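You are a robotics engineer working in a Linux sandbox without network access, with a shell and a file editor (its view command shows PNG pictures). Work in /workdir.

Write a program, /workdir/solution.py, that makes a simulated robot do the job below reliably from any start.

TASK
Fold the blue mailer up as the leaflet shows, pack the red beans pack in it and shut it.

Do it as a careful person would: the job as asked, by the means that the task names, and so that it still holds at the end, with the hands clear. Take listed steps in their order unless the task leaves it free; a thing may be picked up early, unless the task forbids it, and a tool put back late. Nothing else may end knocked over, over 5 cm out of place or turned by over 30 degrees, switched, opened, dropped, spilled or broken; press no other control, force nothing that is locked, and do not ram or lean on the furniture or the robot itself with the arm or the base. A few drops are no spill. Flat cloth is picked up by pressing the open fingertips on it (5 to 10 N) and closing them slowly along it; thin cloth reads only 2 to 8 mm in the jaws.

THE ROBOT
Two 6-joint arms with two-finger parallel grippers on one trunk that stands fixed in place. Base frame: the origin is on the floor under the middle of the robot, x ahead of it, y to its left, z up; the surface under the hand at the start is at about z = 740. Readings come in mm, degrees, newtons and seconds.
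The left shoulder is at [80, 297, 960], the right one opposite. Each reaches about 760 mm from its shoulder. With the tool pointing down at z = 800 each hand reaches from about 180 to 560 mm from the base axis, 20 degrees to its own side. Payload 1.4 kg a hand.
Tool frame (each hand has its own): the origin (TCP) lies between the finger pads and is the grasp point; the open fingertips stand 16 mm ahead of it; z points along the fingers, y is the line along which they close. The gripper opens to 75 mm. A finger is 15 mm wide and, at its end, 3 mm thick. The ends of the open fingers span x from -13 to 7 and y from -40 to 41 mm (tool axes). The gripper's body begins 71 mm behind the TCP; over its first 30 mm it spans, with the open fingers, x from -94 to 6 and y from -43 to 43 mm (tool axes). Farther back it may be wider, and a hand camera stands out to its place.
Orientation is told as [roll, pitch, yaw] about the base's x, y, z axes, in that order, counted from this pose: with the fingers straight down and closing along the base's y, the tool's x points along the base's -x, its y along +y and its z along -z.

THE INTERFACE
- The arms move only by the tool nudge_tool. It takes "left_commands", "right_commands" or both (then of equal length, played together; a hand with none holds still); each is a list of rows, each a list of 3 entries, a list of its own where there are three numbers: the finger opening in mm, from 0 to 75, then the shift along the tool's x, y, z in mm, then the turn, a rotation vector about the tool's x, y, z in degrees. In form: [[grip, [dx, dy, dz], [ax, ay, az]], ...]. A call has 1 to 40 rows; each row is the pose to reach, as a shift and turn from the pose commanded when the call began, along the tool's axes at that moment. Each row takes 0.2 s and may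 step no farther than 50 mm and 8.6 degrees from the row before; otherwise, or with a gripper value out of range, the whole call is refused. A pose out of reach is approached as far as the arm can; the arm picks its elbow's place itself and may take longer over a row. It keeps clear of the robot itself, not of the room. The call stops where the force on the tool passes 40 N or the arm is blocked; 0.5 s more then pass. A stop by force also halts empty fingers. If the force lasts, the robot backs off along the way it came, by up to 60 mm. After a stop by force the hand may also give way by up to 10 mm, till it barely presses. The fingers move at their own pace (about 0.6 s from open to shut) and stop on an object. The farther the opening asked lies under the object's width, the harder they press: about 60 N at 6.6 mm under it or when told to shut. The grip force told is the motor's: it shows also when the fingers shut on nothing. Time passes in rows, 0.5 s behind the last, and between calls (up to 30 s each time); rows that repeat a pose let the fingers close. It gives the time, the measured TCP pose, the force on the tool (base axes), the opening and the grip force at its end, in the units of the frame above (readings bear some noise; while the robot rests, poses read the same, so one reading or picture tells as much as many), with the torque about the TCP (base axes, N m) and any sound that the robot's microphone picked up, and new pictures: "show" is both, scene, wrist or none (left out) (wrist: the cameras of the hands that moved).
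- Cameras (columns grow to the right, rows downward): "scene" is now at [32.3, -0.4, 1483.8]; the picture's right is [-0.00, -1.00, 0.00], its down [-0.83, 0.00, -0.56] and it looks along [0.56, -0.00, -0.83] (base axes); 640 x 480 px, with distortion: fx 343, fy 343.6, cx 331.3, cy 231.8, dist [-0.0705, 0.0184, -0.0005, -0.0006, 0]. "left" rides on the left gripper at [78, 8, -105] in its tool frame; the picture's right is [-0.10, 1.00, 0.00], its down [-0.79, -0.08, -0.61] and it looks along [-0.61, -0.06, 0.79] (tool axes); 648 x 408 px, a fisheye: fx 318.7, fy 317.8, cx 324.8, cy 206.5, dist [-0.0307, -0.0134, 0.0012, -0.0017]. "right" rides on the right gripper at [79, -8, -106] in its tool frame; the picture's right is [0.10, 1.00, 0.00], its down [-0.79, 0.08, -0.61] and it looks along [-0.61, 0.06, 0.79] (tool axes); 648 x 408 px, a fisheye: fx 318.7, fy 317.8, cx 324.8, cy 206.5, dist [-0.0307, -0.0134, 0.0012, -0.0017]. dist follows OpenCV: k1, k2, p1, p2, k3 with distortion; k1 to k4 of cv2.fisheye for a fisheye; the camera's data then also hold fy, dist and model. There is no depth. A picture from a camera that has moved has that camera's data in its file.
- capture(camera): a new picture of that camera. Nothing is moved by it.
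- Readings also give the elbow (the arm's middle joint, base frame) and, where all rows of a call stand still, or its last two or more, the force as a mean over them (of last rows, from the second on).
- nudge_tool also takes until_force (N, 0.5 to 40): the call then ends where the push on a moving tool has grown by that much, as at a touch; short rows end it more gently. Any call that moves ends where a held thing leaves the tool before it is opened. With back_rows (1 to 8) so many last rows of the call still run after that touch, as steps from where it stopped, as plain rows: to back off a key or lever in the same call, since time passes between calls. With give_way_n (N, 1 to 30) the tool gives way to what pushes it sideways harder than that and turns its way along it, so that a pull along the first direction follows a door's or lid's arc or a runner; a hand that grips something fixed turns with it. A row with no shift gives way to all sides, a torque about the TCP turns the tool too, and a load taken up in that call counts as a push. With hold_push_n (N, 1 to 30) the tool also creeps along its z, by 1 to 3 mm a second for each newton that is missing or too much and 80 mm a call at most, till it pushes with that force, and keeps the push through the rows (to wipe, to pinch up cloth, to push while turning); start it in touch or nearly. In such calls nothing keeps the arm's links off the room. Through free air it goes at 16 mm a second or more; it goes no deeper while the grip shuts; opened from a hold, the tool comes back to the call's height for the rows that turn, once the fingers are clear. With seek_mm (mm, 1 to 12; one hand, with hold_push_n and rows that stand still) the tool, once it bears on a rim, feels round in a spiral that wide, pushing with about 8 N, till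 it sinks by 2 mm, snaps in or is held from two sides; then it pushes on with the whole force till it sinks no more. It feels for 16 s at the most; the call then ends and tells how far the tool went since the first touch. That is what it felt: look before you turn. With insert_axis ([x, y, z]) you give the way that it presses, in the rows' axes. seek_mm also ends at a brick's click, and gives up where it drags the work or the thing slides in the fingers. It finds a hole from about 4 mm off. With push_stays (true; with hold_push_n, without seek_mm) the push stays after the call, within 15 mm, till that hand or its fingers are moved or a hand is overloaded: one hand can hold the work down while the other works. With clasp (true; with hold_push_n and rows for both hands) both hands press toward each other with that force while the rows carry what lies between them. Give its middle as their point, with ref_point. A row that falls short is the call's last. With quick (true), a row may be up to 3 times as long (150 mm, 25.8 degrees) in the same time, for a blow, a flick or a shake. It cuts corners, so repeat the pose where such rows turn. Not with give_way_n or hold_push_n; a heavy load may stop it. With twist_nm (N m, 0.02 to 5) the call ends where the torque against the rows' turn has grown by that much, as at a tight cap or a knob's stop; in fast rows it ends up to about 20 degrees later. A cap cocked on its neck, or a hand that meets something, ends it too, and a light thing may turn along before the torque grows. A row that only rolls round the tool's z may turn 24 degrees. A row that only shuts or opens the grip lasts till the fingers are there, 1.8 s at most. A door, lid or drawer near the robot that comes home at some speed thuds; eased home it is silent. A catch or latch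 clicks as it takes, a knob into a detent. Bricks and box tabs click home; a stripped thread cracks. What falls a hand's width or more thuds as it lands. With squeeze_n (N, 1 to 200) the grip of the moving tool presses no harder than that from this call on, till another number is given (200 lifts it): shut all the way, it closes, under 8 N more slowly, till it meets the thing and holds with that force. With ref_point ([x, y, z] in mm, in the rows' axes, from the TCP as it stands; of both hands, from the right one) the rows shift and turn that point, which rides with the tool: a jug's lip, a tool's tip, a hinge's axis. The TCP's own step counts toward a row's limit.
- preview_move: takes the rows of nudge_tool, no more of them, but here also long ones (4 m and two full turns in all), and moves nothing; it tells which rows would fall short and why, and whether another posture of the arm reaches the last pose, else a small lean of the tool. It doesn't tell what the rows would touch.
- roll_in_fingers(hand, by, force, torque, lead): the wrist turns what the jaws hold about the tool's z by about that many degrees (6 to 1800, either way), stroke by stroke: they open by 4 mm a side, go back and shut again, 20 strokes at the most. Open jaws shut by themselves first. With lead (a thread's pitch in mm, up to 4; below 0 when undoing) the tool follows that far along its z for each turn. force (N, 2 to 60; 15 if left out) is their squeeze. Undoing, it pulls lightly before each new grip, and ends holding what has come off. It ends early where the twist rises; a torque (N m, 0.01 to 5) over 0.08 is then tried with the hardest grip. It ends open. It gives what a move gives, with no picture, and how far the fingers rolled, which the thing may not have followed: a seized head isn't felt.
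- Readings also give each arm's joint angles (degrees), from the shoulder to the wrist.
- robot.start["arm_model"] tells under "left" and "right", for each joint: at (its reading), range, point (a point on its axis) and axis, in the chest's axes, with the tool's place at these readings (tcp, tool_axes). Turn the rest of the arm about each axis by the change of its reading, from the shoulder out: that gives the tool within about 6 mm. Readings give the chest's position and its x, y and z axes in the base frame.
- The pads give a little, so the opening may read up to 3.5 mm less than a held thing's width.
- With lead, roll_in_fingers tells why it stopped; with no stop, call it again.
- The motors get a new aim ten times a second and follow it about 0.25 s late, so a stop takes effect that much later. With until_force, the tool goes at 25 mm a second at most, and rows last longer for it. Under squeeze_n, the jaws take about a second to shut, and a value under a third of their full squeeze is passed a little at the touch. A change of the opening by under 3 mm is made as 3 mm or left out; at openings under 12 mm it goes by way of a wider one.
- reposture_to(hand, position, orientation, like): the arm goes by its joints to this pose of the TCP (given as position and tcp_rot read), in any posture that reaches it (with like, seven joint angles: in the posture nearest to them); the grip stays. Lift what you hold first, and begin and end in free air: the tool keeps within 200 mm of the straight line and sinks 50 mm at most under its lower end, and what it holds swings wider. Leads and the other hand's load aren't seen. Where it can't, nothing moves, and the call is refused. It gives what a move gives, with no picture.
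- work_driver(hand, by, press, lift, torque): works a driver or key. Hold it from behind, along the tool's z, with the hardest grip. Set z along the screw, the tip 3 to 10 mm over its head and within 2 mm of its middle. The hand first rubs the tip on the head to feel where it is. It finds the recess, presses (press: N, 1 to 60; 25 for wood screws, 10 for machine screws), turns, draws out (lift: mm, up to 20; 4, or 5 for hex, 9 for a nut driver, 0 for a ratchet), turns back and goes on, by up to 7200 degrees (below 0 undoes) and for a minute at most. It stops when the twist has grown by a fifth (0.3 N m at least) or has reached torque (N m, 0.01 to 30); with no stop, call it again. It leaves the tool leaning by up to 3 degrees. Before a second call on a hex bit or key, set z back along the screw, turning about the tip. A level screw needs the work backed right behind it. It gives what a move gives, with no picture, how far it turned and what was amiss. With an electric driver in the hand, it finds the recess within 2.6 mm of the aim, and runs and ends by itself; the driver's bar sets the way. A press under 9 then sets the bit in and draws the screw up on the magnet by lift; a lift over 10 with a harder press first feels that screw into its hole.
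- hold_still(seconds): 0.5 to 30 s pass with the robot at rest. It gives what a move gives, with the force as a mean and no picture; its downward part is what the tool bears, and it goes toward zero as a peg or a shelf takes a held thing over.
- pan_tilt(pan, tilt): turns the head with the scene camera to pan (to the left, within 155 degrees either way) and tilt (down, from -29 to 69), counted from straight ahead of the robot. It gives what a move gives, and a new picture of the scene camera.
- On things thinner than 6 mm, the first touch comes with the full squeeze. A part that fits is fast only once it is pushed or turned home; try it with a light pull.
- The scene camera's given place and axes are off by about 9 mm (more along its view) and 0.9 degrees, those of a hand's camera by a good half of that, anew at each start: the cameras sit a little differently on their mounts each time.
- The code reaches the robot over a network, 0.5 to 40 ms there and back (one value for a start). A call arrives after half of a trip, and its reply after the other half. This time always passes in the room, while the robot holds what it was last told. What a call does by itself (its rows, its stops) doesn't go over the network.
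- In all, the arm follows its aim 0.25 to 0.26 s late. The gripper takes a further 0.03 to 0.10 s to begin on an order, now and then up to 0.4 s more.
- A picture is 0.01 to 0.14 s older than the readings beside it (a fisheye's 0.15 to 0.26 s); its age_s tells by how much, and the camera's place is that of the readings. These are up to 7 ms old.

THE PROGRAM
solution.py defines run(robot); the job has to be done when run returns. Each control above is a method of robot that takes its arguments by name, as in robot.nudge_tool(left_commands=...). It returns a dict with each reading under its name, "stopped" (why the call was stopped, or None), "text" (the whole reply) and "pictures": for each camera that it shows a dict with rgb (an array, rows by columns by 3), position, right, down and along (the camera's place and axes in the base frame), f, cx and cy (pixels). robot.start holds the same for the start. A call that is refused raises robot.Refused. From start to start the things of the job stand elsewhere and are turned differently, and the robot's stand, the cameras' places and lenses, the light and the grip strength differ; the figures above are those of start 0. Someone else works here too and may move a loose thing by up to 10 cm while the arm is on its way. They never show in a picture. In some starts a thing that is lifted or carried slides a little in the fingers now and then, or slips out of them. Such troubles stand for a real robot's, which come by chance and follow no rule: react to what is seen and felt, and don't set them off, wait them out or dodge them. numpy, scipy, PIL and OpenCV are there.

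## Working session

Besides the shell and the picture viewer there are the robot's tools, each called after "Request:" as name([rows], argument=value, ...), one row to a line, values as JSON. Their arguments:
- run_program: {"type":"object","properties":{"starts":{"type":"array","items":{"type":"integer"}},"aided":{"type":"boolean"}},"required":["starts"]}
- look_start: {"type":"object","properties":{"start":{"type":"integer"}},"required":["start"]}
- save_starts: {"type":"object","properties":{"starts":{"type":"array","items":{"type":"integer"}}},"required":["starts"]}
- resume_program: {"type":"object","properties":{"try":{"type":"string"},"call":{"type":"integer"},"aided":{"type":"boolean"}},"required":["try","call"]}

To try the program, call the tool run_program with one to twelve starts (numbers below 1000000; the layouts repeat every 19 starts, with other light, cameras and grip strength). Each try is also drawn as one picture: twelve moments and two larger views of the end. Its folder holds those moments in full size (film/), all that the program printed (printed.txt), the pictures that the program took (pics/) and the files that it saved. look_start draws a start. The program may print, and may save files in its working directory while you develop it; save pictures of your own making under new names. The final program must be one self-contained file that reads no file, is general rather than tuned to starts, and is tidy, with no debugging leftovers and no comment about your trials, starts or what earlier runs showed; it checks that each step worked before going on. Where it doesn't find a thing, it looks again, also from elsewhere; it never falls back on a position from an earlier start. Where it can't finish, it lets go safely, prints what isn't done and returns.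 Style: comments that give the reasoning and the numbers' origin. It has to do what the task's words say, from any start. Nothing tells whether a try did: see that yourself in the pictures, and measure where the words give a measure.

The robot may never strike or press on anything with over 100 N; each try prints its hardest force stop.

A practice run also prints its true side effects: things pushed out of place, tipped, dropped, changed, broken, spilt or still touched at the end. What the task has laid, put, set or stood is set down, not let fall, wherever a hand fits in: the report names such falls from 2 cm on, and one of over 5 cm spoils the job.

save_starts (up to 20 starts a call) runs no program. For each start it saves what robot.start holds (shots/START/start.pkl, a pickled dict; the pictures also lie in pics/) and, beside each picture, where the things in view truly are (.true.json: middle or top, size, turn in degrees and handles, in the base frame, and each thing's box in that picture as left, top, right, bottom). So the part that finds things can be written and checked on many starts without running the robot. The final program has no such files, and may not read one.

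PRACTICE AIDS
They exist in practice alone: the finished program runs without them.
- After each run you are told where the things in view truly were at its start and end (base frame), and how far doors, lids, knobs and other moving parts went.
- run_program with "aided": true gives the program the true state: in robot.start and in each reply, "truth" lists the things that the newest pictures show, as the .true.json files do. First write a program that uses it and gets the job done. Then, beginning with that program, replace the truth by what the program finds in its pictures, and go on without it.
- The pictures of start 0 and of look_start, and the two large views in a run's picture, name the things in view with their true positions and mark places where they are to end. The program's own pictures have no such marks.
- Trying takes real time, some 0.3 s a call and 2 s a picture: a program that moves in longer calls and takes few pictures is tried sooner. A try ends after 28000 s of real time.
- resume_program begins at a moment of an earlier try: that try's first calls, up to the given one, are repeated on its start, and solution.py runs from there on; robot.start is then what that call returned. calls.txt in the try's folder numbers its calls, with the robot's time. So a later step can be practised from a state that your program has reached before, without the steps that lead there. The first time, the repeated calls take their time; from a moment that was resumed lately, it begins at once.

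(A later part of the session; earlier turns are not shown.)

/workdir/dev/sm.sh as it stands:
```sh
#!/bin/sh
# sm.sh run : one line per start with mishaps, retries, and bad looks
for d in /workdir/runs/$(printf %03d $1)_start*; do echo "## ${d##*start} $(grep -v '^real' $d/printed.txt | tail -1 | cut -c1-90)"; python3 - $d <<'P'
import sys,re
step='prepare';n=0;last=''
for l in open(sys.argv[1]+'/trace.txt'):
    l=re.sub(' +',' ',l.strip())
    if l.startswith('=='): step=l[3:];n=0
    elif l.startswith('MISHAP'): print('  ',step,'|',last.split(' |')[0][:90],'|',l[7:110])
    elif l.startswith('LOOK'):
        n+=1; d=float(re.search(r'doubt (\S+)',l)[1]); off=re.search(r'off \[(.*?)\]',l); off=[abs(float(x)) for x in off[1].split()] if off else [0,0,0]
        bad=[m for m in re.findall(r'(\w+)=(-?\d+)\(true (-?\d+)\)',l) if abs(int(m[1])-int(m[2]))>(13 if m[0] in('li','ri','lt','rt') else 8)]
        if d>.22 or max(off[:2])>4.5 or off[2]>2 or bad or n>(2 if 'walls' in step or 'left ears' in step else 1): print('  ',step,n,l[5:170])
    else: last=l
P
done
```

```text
truly, parts that move: blue mailer left front ear turns from 90 (shut) to 0 (open) degrees: -0 at the start, -13.1 to 149.7 on the way, 89.5 at the end; blue mailer left outer wall turns from 90 (shut) to 0 (open) degrees: -0 at the start, -0.1 to 90.4 on the way, 89.6 at the end; blue mailer front wall turns from 90 (shut) to 0 (open) degrees: 0 at the start, 0 to 142.7 on the way, 89.3 at the end; blue mailer left wall top turns from 90 (shut) to 0 (open) degrees: 0 at the start, 0 to 81.4 on the way, 80.4 at the end; blue mailer left inner wall turns from 90 (shut) to 0 (open) degrees: 0 at the start, 0 to 154.2 on the way, 98.8 at the end; blue mailer left back ear turns from 90 (shut) to 0 (open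) degrees: 0 at the start, -28 to 157.1 on the way, 89.5 at the end; blue mailer back wall turns from 90 (shut) to 0 (open) degrees: -0 at the start, -0 to 148.3 on the way, 91.1 at the end; blue mailer right front ear turns from 90 (shut) to 0 (open) degrees: -0 at the start, -13.6 to 145.9 on the way, 89.5 at the end
Mishap: a row fell short
Mishap: the pack rests on a wall
Mishap: stopped in row 4 (right hand): the force on the tool passed its limit at 40 N (the readings are from after the stop); the commanded pose is now the measured one
The mailer is folded, packed and shut.
real 1530

start 215: the program ran to its end; ended at 753 s after 264 calls; force stops 0; side effects: none; picture: runs/085_start215/film.png
truly, at the start (base frame, mm): blue mailer middle [401.0, 187.0, 741.0], turned -60.0 degrees; red beans pack middle [488.0, -203.0, 758.0], turned -96.0 degrees; blue mailer inside top [404.0, 189.0, 743.0], turned -60.0 degrees; blue mailer left front ear middle [269.0, 248.0, 741.0], turned to -0.0 degrees (shut 90.0, open 0.0); blue mailer left outer wall middle [336.0, 300.0, 741.0], turned to -0.0 degrees (shut 90.0, open 0.0); blue mailer left wall top middle [319.0, 330.0, 741.0], turned to 0.0 degrees (shut 90.0, open 0.0); blue mailer front wall middle [327.0, 145.0, 741.0], turned to 0.0 degrees (shut 90.0, open 0.0); blue mailer left inner wall middle [301.0, 360.0, 741.0], turned to 0.0 degrees (shut 90.0, open 0.0); blue mailer left back ear middle [414.0, 332.0, 741.0], turned to 0.0 degrees (shut 90.0, open 0.0); blue mailer right front ear middle [387.0, 42.0, 741.0], turned to -0.0 degrees (shut 90.0, open 0.0); blue mailer back wall middle [475.0, 230.0, 741.0], turned to -0.0 degrees (shut 90.0, open 0.0); blue mailer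 left lid wing middle [493.0, 367.0, 741.0], turned to 0.0 degrees (shut 90.0, open 0.0); blue mailer right outer wall middle [465.0, 74.0, 741.0], turned to -0.0 degrees (shut 90.0, open 0.0); blue mailer right wall top middle [483.0, 44.0, 741.0], turned to 0.0 degrees (shut 90.0, open 0.0); blue mailer right inner wall middle [500.0, 14.0, 741.0], turned to 0.0 degrees (shut 90.0, open 0.0); blue mailer lid middle [548.0, 271.0, 741.0], turned to -0.0 degrees (shut 90.0, open 0.0)
truly, at the end (base frame, mm): blue mailer right wall top middle [368.0, -43.0, 805.0], turned to 79.1 degrees (shut 90.0, open 0.0); blue mailer left wall top middle [372.0, 147.0, 805.0], turned to 78.9 degrees (shut 90.0, open 0.0); blue mailer right outer wall middle [368.0, -46.0, 773.0], turned to 89.7 degrees (shut 90.0, open 0.0); blue mailer left outer wall middle [372.0, 151.0, 773.0], turned to 89.7 degrees (shut 90.0, open 0.0); blue mailer right inner wall middle [368.0, -39.0, 775.0], turned to 100.2 degrees (shut 90.0, open 0.0); blue mailer left inner wall middle [372.0, 143.0, 775.0], turned to 100.3 degrees (shut 90.0, open 0.0); blue mailer lid middle [371.0, 52.0, 802.0], turned to 91.3 degrees (shut 90.0, open 0.0); blue mailer front wall middle [316.0, 53.0, 773.0], turned to 89.2 degrees (shut 90.0, open 0.0); blue mailer tuck flap middle [319.0, 53.0, 772.0], turned to 88.3 degrees (shut 90.0, open 0.0); blue mailer back wall middle [424.0, 51.0, 773.0], turned to 91.2 degrees (shut 90.0, open 0.0); carrying knob middle [382.0, -391.0, 755.0], turned -90.0 degrees; cayenne shaker middle [472.0, -401.0, 774.0], turned -90.0 degrees; toothpick cup middle [402.0, -471.0, 774.0], turned -90.0 degrees
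truly, parts that move: blue mailer left front ear turns from 90 (shut) to 0 (open) degrees: -0 at the start, -18.1 to 150.3 on the way, 89.5 at the end; blue mailer left outer wall turns from 90 (shut) to 0 (open) degrees: -0 at the start, -0.1 to 90.5 on the way, 89.7 at the end; blue mailer left wall top turns from 90 (shut) to 0 (open) degrees: 0 at the start, 0 to 80.3 on the way, 78.9 at the end; blue mailer front wall turns from 90 (shut) to 0 (open) degrees: 0 at the start, 0 to 144.5 on the way, 89.2 at the end; blue mailer left inner wall turns from 90 (shut) to 0 (open) degrees: 0 at the start, 0 to 154.2 on the way, 100.3 at the end; blue mailer left back ear turns from 90 (shut) to 0 (open) degrees: 0 at the start, -30.9 to 158 on the way, 89.5 at the end; blue mailer right front ear turns from 90 (shut) to 0 (open) degrees: -0 at the start, -18.2 to 148.6 on the way, 89.5 at the end; blue mailer back wall turns from 90 (shut) to 0 (open) degrees: -0 at the start, -0 to 149 on the way, 91.2 at the end
The mailer is folded, packed and shut.
real 1349

start 216: the program ran to its end; ended at 741 s after 262 calls; force stops 0; side effects: none; picture: runs/085_start216/film.png
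truly, at the start (base frame, mm): blue mailer middle [409.0, 271.0, 741.0], turned -75.0 degrees; red beans pack middle [489.0, -102.0, 758.0], turned 51.0 degrees; blue mailer inside top [413.0, 272.0, 743.0], turned -75.0 degrees; blue mailer left outer wall middle [376.0, 396.0, 741.0], turned to -0.0 degrees (shut 90.0, open 0.0); blue mailer left front ear middle [298.0, 364.0, 741.0], turned to -0.0 degrees (shut 90.0, open 0.0); blue mailer left wall top middle [367.0, 430.0, 741.0], turned to 0.0 degrees (shut 90.0, open 0.0); toothpick cup middle [452.0, -371.0, 774.0], turned -90.0 degrees; blue mailer front wall middle [327.0, 249.0, 741.0], turned to 0.0 degrees (shut 90.0, open 0.0); blue mailer left inner wall middle [358.0, 463.0, 741.0], turned to 0.0 degrees (shut 90.0, open 0.0); carrying knob middle [432.0, -291.0, 755.0], turned -90.0 degrees; blue mailer left back ear middle [460.0, 407.0, 741.0], turned to 0.0 degrees (shut 90.0, open 0.0); blue mailer back wall middle [492.0, 293.0, 741.0], turned to -0.0 degrees (shut 90.0, open 0.0); cayenne shaker middle [522.0, -301.0, 774.0], turned -90.0 degrees; blue mailer left lid wing middle [545.0, 421.0, 741.0], turned to 0.0 degrees (shut 90.0, open 0.0); blue mailer right front ear middle [359.0, 134.0, 741.0], turned to -0.0 degrees (shut 90.0, open 0.0); blue mailer right outer wall middle [443.0, 145.0, 741.0], turned to -0.0 degrees (shut 90.0, open 0.0)
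truly, at the end (base frame, mm): blue mailer right wall top middle [371.0, -37.0, 805.0], turned to 78.9 degrees (shut 90.0, open 0.0); blue mailer left wall top middle [377.0, 153.0, 805.0], turned to 78.8 degrees (shut 90.0, open 0.0); blue mailer right outer wall middle [371.0, -41.0, 773.0], turned to 89.7 degrees (shut 90.0, open 0.0); blue mailer left outer wall middle [378.0, 156.0, 773.0], turned to 89.7 degrees (shut 90.0, open 0.0); blue mailer right inner wall middle [371.0, -34.0, 775.0], turned to 100.3 degrees (shut 90.0, open 0.0); blue mailer right lid wing middle [372.0, -28.0, 779.0], turned to 92.6 degrees (shut 90.0, open 0.0); blue mailer left inner wall middle [377.0, 149.0, 775.0], turned to 100.5 degrees (shut 90.0, open 0.0); blue mailer lid middle [374.0, 58.0, 802.0], turned to 91.4 degrees (shut 90.0, open 0.0); carrying knob middle [432.0, -291.0, 755.0], turned -90.0 degrees; blue mailer front wall middle [320.0, 60.0, 773.0], turned to 89.2 degrees (shut 90.0, open 0.0); blue mailer tuck flap middle [323.0, 59.0, 772.0], turned to 88.2 degrees (shut 90.0, open 0.0); blue mailer back wall middle [427.0, 56.0, 773.0], turned to 91.1 degrees (shut 90.0, open 0.0); cayenne shaker middle [522.0, -301.0, 774.0], turned -90.0 degrees; toothpick cup middle [452.0, -371.0, 774.0], turned -90.0 degrees; salt shaker middle [582.0, -371.0, 774.0], turned -90.0 degrees
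truly, parts that move: blue mailer left outer wall turns from 90 (shut) to 0 (open) degrees: -0 at the start, -0.1 to 90.4 on the way, 89.7 at the end; blue mailer left front ear turns from 90 (shut) to 0 (open) degrees: -0 at the start, -15.8 to 153.1 on the way, 89.5 at the end; blue mailer left wall top turns from 90 (shut) to 0 (open) degrees: 0 at the start, 0 to 80.3 on the way, 78.8 at the end; blue mailer front wall turns from 90 (shut) to 0 (open) degrees: 0 at the start, 0 to 143.7 on the way, 89.2 at the end; blue mailer left inner wall turns from 90 (shut) to 0 (open) degrees: 0 at the start, 0 to 154.2 on the way, 100.5 at the end; blue mailer left back ear turns from 90 (shut) to 0 (open) degrees: 0 at the start, -32 to 162.3 on the way, 89.5 at the end; blue mailer back wall turns from 90 (shut) to 0 (open) degrees: -0 at the start, -0 to 149.3 on the way, 91.1 at the end; blue mailer left lid wing turns from 90 (shut) to 0 (open) degrees: 0 at the start, -0.1 to 164.1 on the way, 95.7 at the end
The mailer is folded, packed and shut.
real 1332

start 217: the program ran to its end; ended at 757 s after 269 calls; force stops 0; side effects: none; picture: runs/085_start217/film.png
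truly, at the start (base frame, mm): blue mailer middle [355.0, 300.0, 741.0], turned -72.0 degrees; red beans pack middle [558.0, -67.0, 758.0], turned -8.0 degrees; blue mailer inside top [358.0, 302.0, 743.0], turned -72.0 degrees; toothpick cup middle [352.0, -371.0, 774.0], turned -90.0 degrees; carrying knob middle [332.0, -291.0, 755.0], turned -90.0 degrees; cayenne shaker middle [422.0, -301.0, 774.0], turned -90.0 degrees; blue mailer front wall middle [273.0, 274.0, 741.0], turned to 0.0 degrees (shut 90.0, open 0.0); salt shaker middle [482.0, -371.0, 774.0], turned -90.0 degrees; blue mailer left front ear middle [238.0, 388.0, 741.0], turned to -0.0 degrees (shut 90.0, open 0.0); blue mailer right front ear middle [311.0, 162.0, 741.0], turned to -0.0 degrees (shut 90.0, open 0.0); blue mailer left outer wall middle [315.0, 424.0, 741.0], turned to -0.0 degrees (shut 90.0, open 0.0); blue mailer right outer wall middle [394.0, 177.0, 741.0], turned to -0.0 degrees (shut 90.0, open 0.0); blue mailer back wall middle [436.0, 327.0, 741.0], turned to -0.0 degrees (shut 90.0, open 0.0); blue mailer left wall top middle [304.0, 457.0, 741.0], turned to 0.0 degrees (shut 90.0, open 0.0); blue mailer right wall top middle [405.0, 144.0, 741.0], turned to 0.0 degrees (shut 90.0, open 0.0); blue mailer left back ear middle [398.0, 439.0, 741.0], turned to 0.0 degrees (shut 90.0, open 0.0)
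truly, at the end (base frame, mm): blue mailer left wall top middle [370.0, 148.0, 805.0], turned to 79.0 degrees (shut 90.0, open 0.0); blue mailer right wall top middle [368.0, -43.0, 805.0], turned to 78.9 degrees (shut 90.0, open 0.0); blue mailer left outer wall middle [370.0, 151.0, 773.0], turned to 89.7 degrees (shut 90.0, open 0.0); blue mailer right outer wall middle [368.0, -46.0, 773.0], turned to 89.7 degrees (shut 90.0, open 0.0); blue mailer left inner wall middle [370.0, 144.0, 775.0], turned to 100.2 degrees (shut 90.0, open 0.0); blue mailer right inner wall middle [368.0, -39.0, 775.0], turned to 100.4 degrees (shut 90.0, open 0.0); carrying knob middle [332.0, -291.0, 755.0], turned -90.0 degrees; blue mailer lid middle [369.0, 52.0, 802.0], turned to 91.5 degrees (shut 90.0, open 0.0); cayenne shaker middle [422.0, -301.0, 774.0], turned -90.0 degrees; blue mailer front wall middle [315.0, 53.0, 773.0], turned to 89.3 degrees (shut 90.0, open 0.0); blue mailer tuck flap middle [318.0, 53.0, 772.0], turned to 88.1 degrees (shut 90.0, open 0.0); blue mailer back wall middle [422.0, 52.0, 773.0], turned to 91.0 degrees (shut 90.0, open 0.0); toothpick cup middle [352.0, -371.0, 774.0], turned -90.0 degrees; salt shaker middle [482.0, -371.0, 774.0], turned -90.0 degrees; leaflet middle [754.0, 158.0, 873.0], turned -88.0 degrees
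truly, parts that move: blue mailer front wall turns from 90 (shut) to 0 (open) degrees: 0 at the start, 0 to 142.2 on the way, 89.3 at the end; blue mailer left front ear turns from 90 (shut) to 0 (open) degrees: -0 at the start, -12 to 150.8 on the way, 89.5 at the end; blue mailer right front ear turns from 90 (shut) to 0 (open) degrees: -0 at the start, -12.3 to 147.4 on the way, 89.5 at the end; blue mailer left outer wall turns from 90 (shut) to 0 (open) degrees: -0 at the start, -0.1 to 90.5 on the way, 89.7 at the end; blue mailer right outer wall turns from 90 (shut) to 0 (open) degrees: -0 at the start, -0 to 90.5 on the way, 89.7 at the end; blue mailer back wall turns from 90 (shut) to 0 (open) degrees: -0 at the start, -0 to 149.4 on the way, 91 at the end; blue mailer left wall top turns from 90 (shut) to 0 (open) degrees: 0 at the start, 0 to 80.6 on the way, 79 at the end; blue mailer right wall top turns from 90 (shut) to 0 (open) degrees: 0 at the start, 0 to 80.3 on the way, 78.9 at the end
Mishap: the pack slipped out of the fingers
The mailer is folded, packed and shut.
real 1372

start 218: the program ran to its end; ended at 456 s after 140 calls; force stops 1, the hardest at 40 N; side effects: none; picture: runs/085_start218/film.png
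truly, at the start (base frame, mm): blue mailer middle [250.0, 99.0, 741.0], turned -86.0 degrees; red beans pack middle [463.0, -103.0, 758.0], turned 135.0 degrees; blue mailer inside top [254.0, 99.0, 743.0], turned -86.0 degrees; toothpick cup middle [302.0, -471.0, 774.0], turned -90.0 degrees; carrying knob middle [282.0, -391.0, 755.0], turned -90.0 degrees; cayenne shaker middle [372.0, -401.0, 774.0], turned -90.0 degrees; salt shaker middle [432.0, -471.0, 774.0], turned -90.0 degrees; blue mailer back wall middle [335.0, 104.0, 741.0], turned to -0.0 degrees (shut 90.0, open 0.0); blue mailer left back ear middle [326.0, 223.0, 741.0], turned to 0.0 degrees (shut 90.0, open 0.0); blue mailer left outer wall middle [241.0, 228.0, 741.0], turned to -0.0 degrees (shut 90.0, open 0.0); blue mailer left wall top middle [239.0, 263.0, 741.0], turned to 0.0 degrees (shut 90.0, open 0.0); blue mailer left lid wing middle [412.0, 220.0, 741.0], turned to 0.0 degrees (shut 90.0, open 0.0); blue mailer lid middle [419.0, 110.0, 741.0], turned to -0.0 degrees (shut 90.0, open 0.0); blue mailer front wall middle [165.0, 93.0, 741.0], turned to 0.0 degrees (shut 90.0, open 0.0); blue mailer left front ear middle [158.0, 211.0, 741.0], turned to -0.0 degrees (shut 90.0, open 0.0); blue mailer left inner wall middle [236.0, 297.0, 741.0], turned to 0.0 degrees (shut 90.0, open 0.0)
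truly, at the end (base frame, mm): blue mailer middle [380.0, 58.0, 741.0], turned -88.0 degrees; red beans pack middle [504.0, -219.0, 758.0], turned 0.0 degrees; blue mailer inside top [384.0, 58.0, 743.0], turned -88.0 degrees; blue mailer left lid wing middle [452.0, 170.0, 855.0], turned to 0.0 degrees (shut 90.0, open 0.0); blue mailer right lid wing middle [459.0, -50.0, 855.0], turned to 0.2 degrees (shut 90.0, open 0.0); blue mailer left inner wall middle [374.0, 250.0, 761.0], turned to 38.0 degrees (shut 90.0, open 0.0); blue mailer right front ear middle [345.0, -47.0, 775.0], turned to 68.2 degrees (shut 90.0, open 0.0); blue mailer left front ear middle [339.0, 157.0, 776.0], turned to 75.1 degrees (shut 90.0, open 0.0); blue mailer tuck flap middle [470.0, 60.0, 934.0], turned to 0.5 degrees (shut 90.0, open 0.0); blue mailer right inner wall middle [386.0, -141.0, 748.0], turned to 11.2 degrees (shut 90.0, open 0.0); blue mailer left back ear middle [413.0, 153.0, 776.0], turned to 91.3 degrees (shut 90.0, open 0.0); blue mailer left wall top middle [374.0, 222.0, 742.0], turned to 1.2 degrees (shut 90.0, open 0.0); blue mailer right wall top middle [385.0, -107.0, 742.0], turned to 0.7 degrees (shut 90.0, open 0.0); blue mailer left outer wall middle [376.0, 188.0, 742.0], turned to 0.0 degrees (shut 90.0, open 0.0); blue mailer right back ear middle [450.0, -58.0, 770.0], turned to -17.5 degrees (shut 90.0, open 0.0); blue mailer right outer wall middle [384.0, -72.0, 742.0], turned to 0.0 degrees (shut 90.0, open 0.0)
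truly, parts that move: blue mailer back wall turns from 90 (shut) to 0 (open) degrees: -0 at the start, -0 to 150.6 on the way, 79.1 at the end; blue mailer left back ear turns from 90 (shut) to 0 (open) degrees: 0 at the start, -37.2 to 160.4 on the way, 91.3 at the end; blue mailer left outer wall turns from 90 (shut) to 0 (open) degrees: -0 at the start, -0.1 to 10.9 on the way, 0 at the end; blue mailer left wall top turns from 90 (shut) to 0 (open) degrees: 0 at the start, 0 to 11.8 on the way, 1.2 at the end; blue mailer left lid wing turns from 90 (shut) to 0 (open) degrees: 0 at the start, 0 to 0 on the way, 0 at the end; blue mailer lid turns from 90 (shut) to 0 (open) degrees: -0 at the start, -0 to 10.7 on the way, 0.3 at the end; blue mailer front wall turns from 90 (shut) to 0 (open) degrees: 0 at the start, 0 to 144.5 on the way, 78.6 at the end; blue mailer left front ear turns from 90 (shut) to 0 (open) degrees: -0 at the start, -18.1 to 150.9 on the way, 75.1 at the end
Mishap: stopped in row 19 (left hand): the force on the tool passed its limit at 40 N (the readings are from after the stop); the commanded pose is now the measured one
Stopped because it failed to fold the right ears in. Not done: folding the mailer up, packing the beans, shutting the mailer
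real 776

start 219: the program ran to its end; ended at 744 s after 271 calls; force stops 0; side effects: none; picture: runs/085_start219/film.png
truly, at the start (base frame, mm): blue mailer middle [285.0, 150.0, 741.0], turned -83.0 degrees; red beans pack middle [431.0, -177.0, 758.0], turned 60.0 degrees; blue mailer inside top [289.0, 151.0, 743.0], turned -83.0 degrees; carrying knob middle [282.0, -441.0, 755.0], turned -90.0 degrees; cayenne shaker middle [372.0, -451.0, 774.0], turned -90.0 degrees; toothpick cup middle [302.0, -521.0, 774.0], turned -90.0 degrees; salt shaker middle [432.0, -521.0, 774.0], turned -90.0 degrees; blue mailer front wall middle [201.0, 140.0, 741.0], turned to 0.0 degrees (shut 90.0, open 0.0); blue mailer back wall middle [371.0, 160.0, 741.0], turned to -0.0 degrees (shut 90.0, open 0.0); blue mailer left outer wall middle [270.0, 279.0, 741.0], turned to -0.0 degrees (shut 90.0, open 0.0); blue mailer left front ear middle [188.0, 258.0, 741.0], turned to -0.0 degrees (shut 90.0, open 0.0); blue mailer left back ear middle [355.0, 278.0, 741.0], turned to 0.0 degrees (shut 90.0, open 0.0); blue mailer left wall top middle [266.0, 314.0, 741.0], turned to 0.0 degrees (shut 90.0, open 0.0); blue mailer right outer wall middle [301.0, 21.0, 741.0], turned to -0.0 degrees (shut 90.0, open 0.0); blue mailer right front ear middle [216.0, 22.0, 741.0], turned to -0.0 degrees (shut 90.0, open 0.0); blue mailer right back ear middle [383.0, 42.0, 741.0], turned to 0.0 degrees (shut 90.0, open 0.0)
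truly, at the end (base frame, mm): blue mailer right wall top middle [370.0, -41.0, 805.0], turned to 80.4 degrees (shut 90.0, open 0.0); blue mailer left wall top middle [371.0, 150.0, 805.0], turned to 78.8 degrees (shut 90.0, open 0.0); blue mailer right outer wall middle [370.0, -44.0, 773.0], turned to 89.6 degrees (shut 90.0, open 0.0); blue mailer left outer wall middle [371.0, 153.0, 773.0], turned to 89.7 degrees (shut 90.0, open 0.0); blue mailer right inner wall middle [370.0, -37.0, 775.0], turned to 98.9 degrees (shut 90.0, open 0.0); blue mailer left inner wall middle [371.0, 146.0, 775.0], turned to 100.4 degrees (shut 90.0, open 0.0); blue mailer left lid wing middle [372.0, 140.0, 779.0], turned to 94.0 degrees (shut 90.0, open 0.0); blue mailer lid middle [371.0, 55.0, 802.0], turned to 91.3 degrees (shut 90.0, open 0.0); blue mailer front wall middle [316.0, 55.0, 773.0], turned to 89.2 degrees (shut 90.0, open 0.0); blue mailer tuck flap middle [319.0, 55.0, 772.0], turned to 88.2 degrees (shut 90.0, open 0.0); blue mailer back wall middle [424.0, 54.0, 773.0], turned to 91.2 degrees (shut 90.0, open 0.0); cayenne shaker middle [372.0, -451.0, 774.0], turned -90.0 degrees; carrying knob middle [282.0, -441.0, 755.0], turned -90.0 degrees; toothpick cup middle [302.0, -521.0, 774.0], turned -90.0 degrees; leaflet middle [729.0, 10.0, 873.0], turned -88.0 degrees; salt shaker middle [432.0, -521.0, 774.0], turned -90.0 degrees
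truly, parts that move: blue mailer front wall turns from 90 (shut) to 0 (open) degrees: 0 at the start, 0 to 143.3 on the way, 89.2 at the end; blue mailer back wall turns from 90 (shut) to 0 (open) degrees: -0 at the start, -0 to 148.5 on the way, 91.2 at the end; blue mailer left outer wall turns from 90 (shut) to 0 (open) degrees: -0 at the start, -0.1 to 90.5 on the way, 89.7 at the end; blue mailer left front ear turns from 90 (shut) to 0 (open) degrees: -0 at the start, -14.4 to 150.4 on the way, 89.5 at the end; blue mailer left back ear turns from 90 (shut) to 0 (open) degrees: 0 at the start, -28.9 to 159 on the way, 89.5 at the end; blue mailer left wall top turns from 90 (shut) to 0 (open) degrees: 0 at the start, 0 to 80.3 on the way, 78.8 at the end; blue mailer right outer wall turns from 90 (shut) to 0 (open) degrees: -0 at the start, -0 to 90.4 on the way, 89.6 at the end; blue mailer right front ear turns from 90 (shut) to 0 (open) degrees: -0 at the start, -14.4 to 146.1 on the way, 89.5 at the end
Mishap: the pack slipped out of the fingers
The mailer is folded, packed and shut.
real 1357

start 220: the program ran to its end; ended at 707 s after 251 calls; force stops 0; side effects: none; picture: runs/085_start220/film.png
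truly, at the start (base frame, mm): blue mailer middle [293.0, 136.0, 741.0], turned -80.0 degrees; red beans pack middle [453.0, -151.0, 758.0], turned -135.0 degrees; blue mailer inside top [297.0, 136.0, 743.0], turned -80.0 degrees; blue mailer left back ear middle [355.0, 267.0, 741.0], turned to 0.0 degrees (shut 90.0, open 0.0); blue mailer left outer wall middle [270.0, 264.0, 741.0], turned to -0.0 degrees (shut 90.0, open 0.0); blue mailer left wall top middle [264.0, 298.0, 741.0], turned to 0.0 degrees (shut 90.0, open 0.0); blue mailer left lid wing middle [440.0, 274.0, 741.0], turned to 0.0 degrees (shut 90.0, open 0.0); blue mailer left inner wall middle [258.0, 332.0, 741.0], turned to 0.0 degrees (shut 90.0, open 0.0); toothpick cup middle [352.0, -471.0, 774.0], turned -90.0 degrees; carrying knob middle [332.0, -391.0, 755.0], turned -90.0 degrees; blue mailer back wall middle [377.0, 151.0, 741.0], turned to -0.0 degrees (shut 90.0, open 0.0); cayenne shaker middle [422.0, -401.0, 774.0], turned -90.0 degrees; blue mailer left front ear middle [189.0, 238.0, 741.0], turned to -0.0 degrees (shut 90.0, open 0.0); blue mailer lid middle [460.0, 165.0, 741.0], turned to -0.0 degrees (shut 90.0, open 0.0); blue mailer front wall middle [209.0, 121.0, 741.0], turned to -0.0 degrees (shut 90.0, open 0.0); salt shaker middle [482.0, -471.0, 774.0], turned -90.0 degrees
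truly, at the end (base frame, mm): blue mailer left wall top middle [369.0, 150.0, 805.0], turned to 78.9 degrees (shut 90.0, open 0.0); blue mailer right wall top middle [368.0, -40.0, 805.0], turned to 79.4 degrees (shut 90.0, open 0.0); blue mailer left outer wall middle [369.0, 154.0, 773.0], turned to 89.7 degrees (shut 90.0, open 0.0); blue mailer right outer wall middle [368.0, -43.0, 773.0], turned to 89.7 degrees (shut 90.0, open 0.0); blue mailer left inner wall middle [369.0, 147.0, 775.0], turned to 100.3 degrees (shut 90.0, open 0.0); blue mailer right inner wall middle [368.0, -36.0, 775.0], turned to 99.8 degrees (shut 90.0, open 0.0); blue mailer lid middle [369.0, 55.0, 802.0], turned to 91.5 degrees (shut 90.0, open 0.0); blue mailer front wall middle [314.0, 55.0, 773.0], turned to 89.3 degrees (shut 90.0, open 0.0); blue mailer tuck flap middle [317.0, 55.0, 772.0], turned to 88.1 degrees (shut 90.0, open 0.0); blue mailer back wall middle [422.0, 55.0, 773.0], turned to 91.0 degrees (shut 90.0, open 0.0); carrying knob middle [332.0, -391.0, 755.0], turned -90.0 degrees; cayenne shaker middle [422.0, -401.0, 774.0], turned -90.0 degrees; toothpick cup middle [352.0, -471.0, 774.0], turned -90.0 degrees; salt shaker middle [482.0, -471.0, 774.0], turned -90.0 degrees; leaflet middle [747.0, 128.0, 873.0], turned -85.0 degrees
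truly, parts that move: blue mailer left back ear turns from 90 (shut) to 0 (open) degrees: 0 at the start, -25.1 to 158.3 on the way, 89.5 at the end; blue mailer left outer wall turns from 90 (shut) to 0 (open) degrees: -0 at the start, -0.1 to 90.5 on the way, 89.7 at the end; blue mailer left wall top turns from 90 (shut) to 0 (open) degrees: 0 at the start, 0 to 80.4 on the way, 78.9 at the end; blue mailer left lid wing turns from 90 (shut) to 0 (open) degrees: 0 at the start, 0 to 160.4 on the way, 93.5 at the end; blue mailer left inner wall turns from 90 (shut) to 0 (open) degrees: 0 at the start, 0 to 154.1 on the way, 100.3 at the end; blue mailer back wall turns from 90 (shut) to 0 (open) degrees: -0 at the start, -0 to 146.9 on the way, 91 at the end; blue mailer left front ear turns from 90 (shut) to 0 (open) degrees: -0 at the start, -16.9 to 156 on the way, 90 at the end; blue mailer lid turns from 90 (shut) to 0 (open) degrees: -0 at the start, -28.7 to 91.5 on the way, 91.5 at the end
The mailer is folded, packed and shut.
real 1332

start 221: the program ran to its end; ended at 733 s after 259 calls; force stops 0; side effects: none; picture: runs/085_start221/film.png
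truly, at the start (base frame, mm): blue mailer middle [370.0, 148.0, 741.0], turned -117.0 degrees; red beans pack middle [538.0, -183.0, 758.0], turned -120.0 degrees; blue mailer inside top [373.0, 146.0, 743.0], turned -117.0 degrees; toothpick cup middle [402.0, -421.0, 774.0], turned -90.0 degrees; blue mailer left front ear middle [350.0, 292.0, 741.0], turned to -0.0 degrees (shut 90.0, open 0.0); blue mailer front wall middle [294.0, 188.0, 741.0], turned to 0.0 degrees (shut 90.0, open 0.0); blue mailer left outer wall middle [430.0, 264.0, 741.0], turned to -0.0 degrees (shut 90.0, open 0.0); carrying knob middle [382.0, -341.0, 755.0], turned -90.0 degrees; blue mailer left wall top middle [446.0, 295.0, 741.0], turned to 0.0 degrees (shut 90.0, open 0.0); blue mailer left inner wall middle [462.0, 325.0, 741.0], turned to 0.0 degrees (shut 90.0, open 0.0); blue mailer left back ear middle [499.0, 215.0, 741.0], turned to 0.0 degrees (shut 90.0, open 0.0); cayenne shaker middle [472.0, -351.0, 774.0], turned -90.0 degrees; blue mailer back wall middle [446.0, 109.0, 741.0], turned to -0.0 degrees (shut 90.0, open 0.0); blue mailer right front ear middle [240.0, 82.0, 741.0], turned to -0.0 degrees (shut 90.0, open 0.0); blue mailer right outer wall middle [310.0, 33.0, 741.0], turned to -0.0 degrees (shut 90.0, open 0.0); salt shaker middle [532.0, -421.0, 774.0], turned -90.0 degrees
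truly, at the end (base frame, mm): blue mailer left wall top middle [371.0, 147.0, 805.0], turned to 78.7 degrees (shut 90.0, open 0.0); blue mailer right wall top middle [371.0, -44.0, 805.0], turned to 79.2 degrees (shut 90.0, open 0.0); blue mailer left outer wall middle [371.0, 150.0, 773.0], turned to 89.7 degrees (shut 90.0, open 0.0); blue mailer left inner wall middle [371.0, 143.0, 775.0], turned to 100.5 degrees (shut 90.0, open 0.0); blue mailer right outer wall middle [371.0, -47.0, 773.0], turned to 89.7 degrees (shut 90.0, open 0.0); blue mailer left lid wing middle [373.0, 136.0, 779.0], turned to 95.3 degrees (shut 90.0, open 0.0); blue mailer right inner wall middle [371.0, -40.0, 775.0], turned to 100.1 degrees (shut 90.0, open 0.0); blue mailer lid middle [371.0, 51.0, 802.0], turned to 91.4 degrees (shut 90.0, open 0.0); blue mailer front wall middle [317.0, 52.0, 773.0], turned to 89.2 degrees (shut 90.0, open 0.0); blue mailer back wall middle [424.0, 51.0, 773.0], turned to 91.2 degrees (shut 90.0, open 0.0); carrying knob middle [382.0, -341.0, 755.0], turned -90.0 degrees; cayenne shaker middle [472.0, -351.0, 774.0], turned -90.0 degrees; toothpick cup middle [402.0, -421.0, 774.0], turned -90.0 degrees; salt shaker middle [532.0, -421.0, 774.0], turned -90.0 degrees
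truly, parts that move: blue mailer left front ear turns from 90 (shut) to 0 (open) degrees: -0 at the start, -16.6 to 153.3 on the way, 89.5 at the end; blue mailer front wall turns from 90 (shut) to 0 (open) degrees: 0 at the start, 0 to 143.9 on the way, 89.2 at the end; blue mailer left outer wall turns from 90 (shut) to 0 (open) degrees: -0 at the start, -0.1 to 90.5 on the way, 89.7 at the end; blue mailer left wall top turns from 90 (shut) to 0 (open) degrees: 0 at the start, 0 to 80.3 on the way, 78.7 at the end; blue mailer left inner wall turns from 90 (shut) to 0 (open) degrees: 0 at the start, 0 to 154.2 on the way, 100.5 at the end; blue mailer left back ear turns from 90 (shut) to 0 (open) degrees: 0 at the start, -31 to 159.9 on the way, 89.5 at the end; blue mailer back wall turns from 90 (shut) to 0 (open) degrees: -0 at the start, -0 to 149 on the way, 91.2 at the end; blue mailer right front ear turns from 90 (shut) to 0 (open) degrees: -0 at the start, -16.6 to 150.8 on the way, 89.5 at the end
The mailer is folded, packed and shut.
real 1371

start 222: the program ran to its end; ended at 721 s after 256 calls; force stops 0; side effects: none; picture: runs/085_start222/film.png
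truly, at the start (base frame, mm): blue mailer middle [281.0, 134.0, 741.0], turned -85.0 degrees; red beans pack middle [412.0, -143.0, 758.0], turned 114.0 degrees; blue mailer inside top [285.0, 135.0, 743.0], turned -85.0 degrees; blue mailer right inner wall middle [299.0, -64.0, 741.0], turned to 0.0 degrees (shut 90.0, open 0.0); blue mailer left back ear middle [354.0, 260.0, 741.0], turned to 0.0 degrees (shut 90.0, open 0.0); blue mailer left outer wall middle [269.0, 264.0, 741.0], turned to -0.0 degrees (shut 90.0, open 0.0); blue mailer right wall top middle [296.0, -30.0, 741.0], turned to 0.0 degrees (shut 90.0, open 0.0); blue mailer back wall middle [366.0, 142.0, 741.0], turned to -0.0 degrees (shut 90.0, open 0.0); blue mailer left wall top middle [266.0, 298.0, 741.0], turned to 0.0 degrees (shut 90.0, open 0.0); blue mailer right outer wall middle [293.0, 5.0, 741.0], turned to -0.0 degrees (shut 90.0, open 0.0); blue mailer left lid wing middle [440.0, 259.0, 741.0], turned to 0.0 degrees (shut 90.0, open 0.0); blue mailer left inner wall middle [263.0, 333.0, 741.0], turned to 0.0 degrees (shut 90.0, open 0.0); blue mailer right back ear middle [375.0, 24.0, 741.0], turned to 0.0 degrees (shut 90.0, open 0.0); blue mailer left front ear middle [186.0, 245.0, 741.0], turned to -0.0 degrees (shut 90.0, open 0.0); blue mailer lid middle [450.0, 150.0, 741.0], turned to -0.0 degrees (shut 90.0, open 0.0); blue mailer right front ear middle [208.0, 8.0, 741.0], turned to -0.0 degrees (shut 90.0, open 0.0)
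truly, at the end (base frame, mm): blue mailer left wall top middle [370.0, 151.0, 805.0], turned to 78.9 degrees (shut 90.0, open 0.0); blue mailer right wall top middle [368.0, -39.0, 805.0], turned to 79.4 degrees (shut 90.0, open 0.0); blue mailer left outer wall middle [370.0, 155.0, 773.0], turned to 89.7 degrees (shut 90.0, open 0.0); blue mailer right outer wall middle [367.0, -42.0, 773.0], turned to 89.7 degrees (shut 90.0, open 0.0); blue mailer left inner wall middle [370.0, 148.0, 775.0], turned to 100.3 degrees (shut 90.0, open 0.0); blue mailer right inner wall middle [368.0, -35.0, 775.0], turned to 99.9 degrees (shut 90.0, open 0.0); blue mailer right lid wing middle [369.0, -30.0, 779.0], turned to 93.0 degrees (shut 90.0, open 0.0); blue mailer lid middle [369.0, 56.0, 802.0], turned to 91.5 degrees (shut 90.0, open 0.0); blue mailer front wall middle [315.0, 57.0, 773.0], turned to 89.3 degrees (shut 90.0, open 0.0); blue mailer tuck flap middle [318.0, 57.0, 772.0], turned to 88.1 degrees (shut 90.0, open 0.0); blue mailer back wall middle [422.0, 55.0, 773.0], turned to 91.1 degrees (shut 90.0, open 0.0); carrying knob middle [332.0, -341.0, 755.0], turned -90.0 degrees; cayenne shaker middle [422.0, -351.0, 774.0], turned -90.0 degrees; toothpick cup middle [352.0, -421.0, 774.0], turned -90.0 degrees; salt shaker middle [482.0, -421.0, 774.0], turned -90.0 degrees; leaflet middle [748.0, 193.0, 873.0], turned -90.0 degrees
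truly, parts that move: blue mailer right inner wall turns from 90 (shut) to 0 (open) degrees: 0 at the start, 0 to 154.2 on the way, 99.9 at the end; blue mailer left back ear turns from 90 (shut) to 0 (open) degrees: 0 at the start, -28.2 to 157.2 on the way, 89.5 at the end; blue mailer left outer wall turns from 90 (shut) to 0 (open) degrees: -0 at the start, -0.1 to 90.5 on the way, 89.7 at the end; blue mailer right wall top turns from 90 (shut) to 0 (open) degrees: 0 at the start, 0 to 80.9 on the way, 79.4 at the end; blue mailer back wall turns from 90 (shut) to 0 (open) degrees: -0 at the start, -0 to 148.3 on the way, 91.1 at the end; blue mailer left wall top turns from 90 (shut) to 0 (open) degrees: 0 at the start, 0 to 80.4 on the way, 78.9 at the end; blue mailer right outer wall turns from 90 (shut) to 0 (open) degrees: -0 at the start, -0 to 90.5 on the way, 89.7 at the end; blue mailer left lid wing turns from 90 (shut) to 0 (open) degrees: 0 at the start, 0 to 163.1 on the way, 95.2 at the end
The mailer is folded, packed and shut.
real 1328

start 223: the program ran to its end; ended at 721 s after 255 calls; force stops 0; side effects: none; picture: runs/085_start223/film.png
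truly, at the start (base frame, mm): blue mailer middle [374.0, 299.0, 741.0], turned -60.0 degrees; red beans pack middle [482.0, -130.0, 758.0], turned 19.0 degrees; blue mailer inside top [378.0, 301.0, 743.0], turned -60.0 degrees; toothpick cup middle [352.0, -371.0, 774.0], turned -90.0 degrees; carrying knob middle [332.0, -291.0, 755.0], turned -90.0 degrees; blue mailer left outer wall middle [310.0, 412.0, 741.0], turned to -0.0 degrees (shut 90.0, open 0.0); cayenne shaker middle [422.0, -301.0, 774.0], turned -90.0 degrees; blue mailer left wall top middle [292.0, 442.0, 741.0], turned to 0.0 degrees (shut 90.0, open 0.0); blue mailer left back ear middle [388.0, 444.0, 741.0], turned to 0.0 degrees (shut 90.0, open 0.0); blue mailer left inner wall middle [275.0, 472.0, 741.0], turned to 0.0 degrees (shut 90.0, open 0.0); blue mailer left front ear middle [242.0, 360.0, 741.0], turned to -0.0 degrees (shut 90.0, open 0.0); salt shaker middle [482.0, -371.0, 774.0], turned -90.0 degrees; blue mailer back wall middle [448.0, 342.0, 741.0], turned to -0.0 degrees (shut 90.0, open 0.0); blue mailer left lid wing middle [467.0, 479.0, 741.0], turned to 0.0 degrees (shut 90.0, open 0.0); blue mailer front wall middle [300.0, 257.0, 741.0], turned to 0.0 degrees (shut 90.0, open 0.0); blue mailer lid middle [521.0, 383.0, 741.0], turned to -0.0 degrees (shut 90.0, open 0.0)
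truly, at the end (base frame, mm): blue mailer right wall top middle [368.0, -38.0, 805.0], turned to 78.8 degrees (shut 90.0, open 0.0); blue mailer left wall top middle [368.0, 153.0, 805.0], turned to 78.7 degrees (shut 90.0, open 0.0); blue mailer right outer wall middle [368.0, -41.0, 773.0], turned to 89.7 degrees (shut 90.0, open 0.0); blue mailer right inner wall middle [368.0, -34.0, 775.0], turned to 100.4 degrees (shut 90.0, open 0.0); blue mailer right lid wing middle [369.0, -27.0, 779.0], turned to 95.2 degrees (shut 90.0, open 0.0); blue mailer left outer wall middle [368.0, 156.0, 773.0], turned to 89.7 degrees (shut 90.0, open 0.0); blue mailer left inner wall middle [368.0, 149.0, 775.0], turned to 100.5 degrees (shut 90.0, open 0.0); blue mailer lid middle [369.0, 58.0, 802.0], turned to 91.5 degrees (shut 90.0, open 0.0); carrying knob middle [332.0, -291.0, 755.0], turned -90.0 degrees; cayenne shaker middle [422.0, -301.0, 774.0], turned -90.0 degrees; blue mailer front wall middle [314.0, 58.0, 773.0], turned to 89.3 degrees (shut 90.0, open 0.0); blue mailer tuck flap middle [317.0, 58.0, 772.0], turned to 88.1 degrees (shut 90.0, open 0.0); blue mailer back wall middle [422.0, 57.0, 773.0], turned to 91.0 degrees (shut 90.0, open 0.0); toothpick cup middle [352.0, -371.0, 774.0], turned -90.0 degrees; salt shaker middle [482.0, -371.0, 774.0], turned -90.0 degrees; leaflet middle [741.0, 290.0, 873.0], turned -92.0 degrees
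truly, parts that move: blue mailer left outer wall turns from 90 (shut) to 0 (open) degrees: -0 at the start, -0.1 to 90.4 on the way, 89.7 at the end; blue mailer left wall top turns from 90 (shut) to 0 (open) degrees: 0 at the start, 0 to 80.2 on the way, 78.7 at the end; blue mailer left back ear turns from 90 (shut) to 0 (open) degrees: 0 at the start, -28 to 157.4 on the way, 89.5 at the end; blue mailer left inner wall turns from 90 (shut) to 0 (open) degrees: 0 at the start, 0 to 154.2 on the way, 100.5 at the end; blue mailer left front ear turns from 90 (shut) to 0 (open) degrees: -0 at the start, -12.7 to 153.1 on the way, 89.8 at the end; blue mailer back wall turns from 90 (shut) to 0 (open) degrees: -0 at the start, -0 to 148.3 on the way, 91 at the end; blue mailer left lid wing turns from 90 (shut) to 0 (open) degrees: 0 at the start, 0 to 164.7 on the way, 95.7 at the end; blue mailer front wall turns from 90 (shut) to 0 (open) degrees: 0 at the start, 0 to 142.5 on the way, 89.3 at the end
The mailer is folded, packed and shut.
real 1324
```

```bash
cd /workdir/dev && ./sm.sh 85 | cut -c1-230
```

```text
## 212 The mailer is folded, packed and shut.
   shut the lid 1 [373. 51.5 -0.1] off [2. 0.2 0. ] doubt 0.04 lid=84(true 92) tuck=97(true 88) rfe=85(true 90)
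## 213 The mailer is folded, packed and shut.
## 214 The mailer is folded, packed and shut.
   lock the left side | 149 433 press_ridge:1555<lock_flap l(15 92 6) e(-5 -2 -11) F(-4 -1 24) g9.4 | a row fell short
   lock the left side 2 [347. 95.7 -7.8] off [1.1 0.6 0.9] doubt 0.07
   bend the right flap to a hook 2 [379. 80.3 -1.5] off [2.4 0.5 0.2] doubt 0.06 ri=23
   bend the right flap to a hook 3 [381.3 55.9 0. ] off [2. 1.1 0.7] doubt 0.09
   bend the right flap to a hook 4 [381.4 56.2 -0. ] off [2.1 0.4 0.7] doubt 0.09 rt=0(true 10) ri=97(true 87)
   put the pack in | 235 646 jaws:825<load_pack r(129 273 16) e(-3 -0 -0) F(-1 -0 1) g74.9 | the pack rests on a wall
   put the pack in | 243 661 take_pack:1104<load_pack r(134 271 31) e(1 0 15) F(2 -0 0) g74.9 | stopped in row 4 (right hand): the force on the tool passed its limit at 40 N (the readings are from af
   put the pack in 2 [376.7 51.4 -0.2] off [ 1.5 -0.5 0.6] doubt 0.07 rfe=84(true 90)
   put the pack in 3 [377.5 50.4 0. ] off [ 2.2 -1.5 0.8] doubt 0.07 rfe=84(true 90)
   shut the lid 1 [379.2 50. -0.1] off [ 2.9 -0.8 0.6] doubt 0.09 lid=87(true 91) tuck=99(true 88) rfe=84(true 90)
## 215 The mailer is folded, packed and shut.
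   fold the right ears in 2 [375.9 55.1 -0.3] off [ 2.2 0.2 -0.4] doubt 0.06 rfe=75 rbe=93
   lock the right side 1 [369.8 52.4 -1.1] off [ 1.2 -0.5 -0.2] doubt 0.05 rfe=78(true 90) ro=90 rt=79
   bend the lid back 1 [370.9 52.5 -1.1] off [ 2.2 0.6 -0.1] doubt 0.05 lid=-11 rfe=78(true 90)
   put the pack in 1 [371. 51.3 -1. ] off [ 2.4 -0.5 -0.1] doubt 0.05 rfe=78(true 90)
   fold the left wing 1 [370.9 53.2 -0.8] off [ 2.3 -0.6 0.1] doubt 0.05 lid=-5 lw=95 rfe=78(true 90)
   fold the right wing 1 [371.1 53.3 -1.1] off [ 2.5 -0.5 -0.2] doubt 0.05 rfe=78(true 90) rw=96
   fold the tuck flap 1 [371.6 52.5 -1.1] off [ 2.9 -0.3 -0.1] doubt 0.05 tuck=55 rfe=78(true 90)
   shut the lid 1 [372.5 51.8 -1. ] off [ 2.8 -1. -0. ] doubt 0.05 lid=90 tuck=88 rfe=78(true 90)
## 216 The mailer is folded, packed and shut.
   shut the lid 1 [376.5 54.2 -2. ] off [ 1.6 -0.5 0.1] doubt 0.05 lid=84(true 91) tuck=97(true 88) rfe=84(true 90)
## 217 The mailer is folded, packed and shut.
   put the pack in | 199 575 jaws:825<load_pack r(141 261 33) e(1 -8 17) F(-1 -2 8) g74.7 | the pack slipped out of the fingers
   put the pack in 2 [371.7 51.5 -1.3] off [ 1.1 -0.9 0.1] doubt 0.04 rfe=85(true 90)
## 218 Stopped because it failed to fold the right ears in. Not done: folding the mailer up, pack
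   fold the left ears in 3 [379.6 53.6 -0.9] off [ 0.9 -0.3 0.4] doubt 0.11 back=79 lfe=76 lbe=92
   fold the right ears in | 121 387 fold_back_ear:1433<fold_ears r(72 139 24) e(33 75 10) F(-3 -1 1) g0.0 | stopped in row 19 (left hand): the force on the tool passed its limit at 40 N (the readings are from af
   fold the right ears in 2 [382.5 55.5 1.6] off [-0.1 1.6 -0.1] doubt 0.08
   fold the right ears in 3 [382.4 55.7 1.5] off [-0.2 0.8 -0.2] doubt 0.09 rfe=75
   fold the right ears in 4 [382.6 55.8 1.6] off [-0. 0.8 -0.1] doubt 0.09 rfe=69
   fold the right ears in | 138 451 withdraw:946<look l(-21 191 154) e(-1 1 -1) F(-2 1 -2) g74.9 r(-30 190 155) e(-0 1 | it failed to fold the right ears in
## 219 The mailer is folded, packed and shut.
   put the pack in | 201 560 jaws:825<load_pack r(122 269 31) e(-11 -3 15) F(-3 -1 6) g74.8 | the pack slipped out of the fingers
   put the pack in 2 [370.4 53.7 -1.2] off [ 1.3 -0.6 0.4] doubt 0.06 rfe=83(true 90)
## 220 The mailer is folded, packed and shut.
## 221 The mailer is folded, packed and shut.
## 222 The mailer is folded, packed and shut.
   shut the lid 1 [371.2 57.4 -0.7] off [1.4 0.3 0.3] doubt 0.07 lid=84(true 92) tuck=97(true 88) rfe=83(true 90)
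## 223 The mailer is folded, packed and shut.
   shut the lid 1 [370.3 52.7 -0.2] off [ 2.6 -1.4 0.2] doubt 0.04 lid=84(true 92) tuck=99(true 88) rfe=84(true 90)
```

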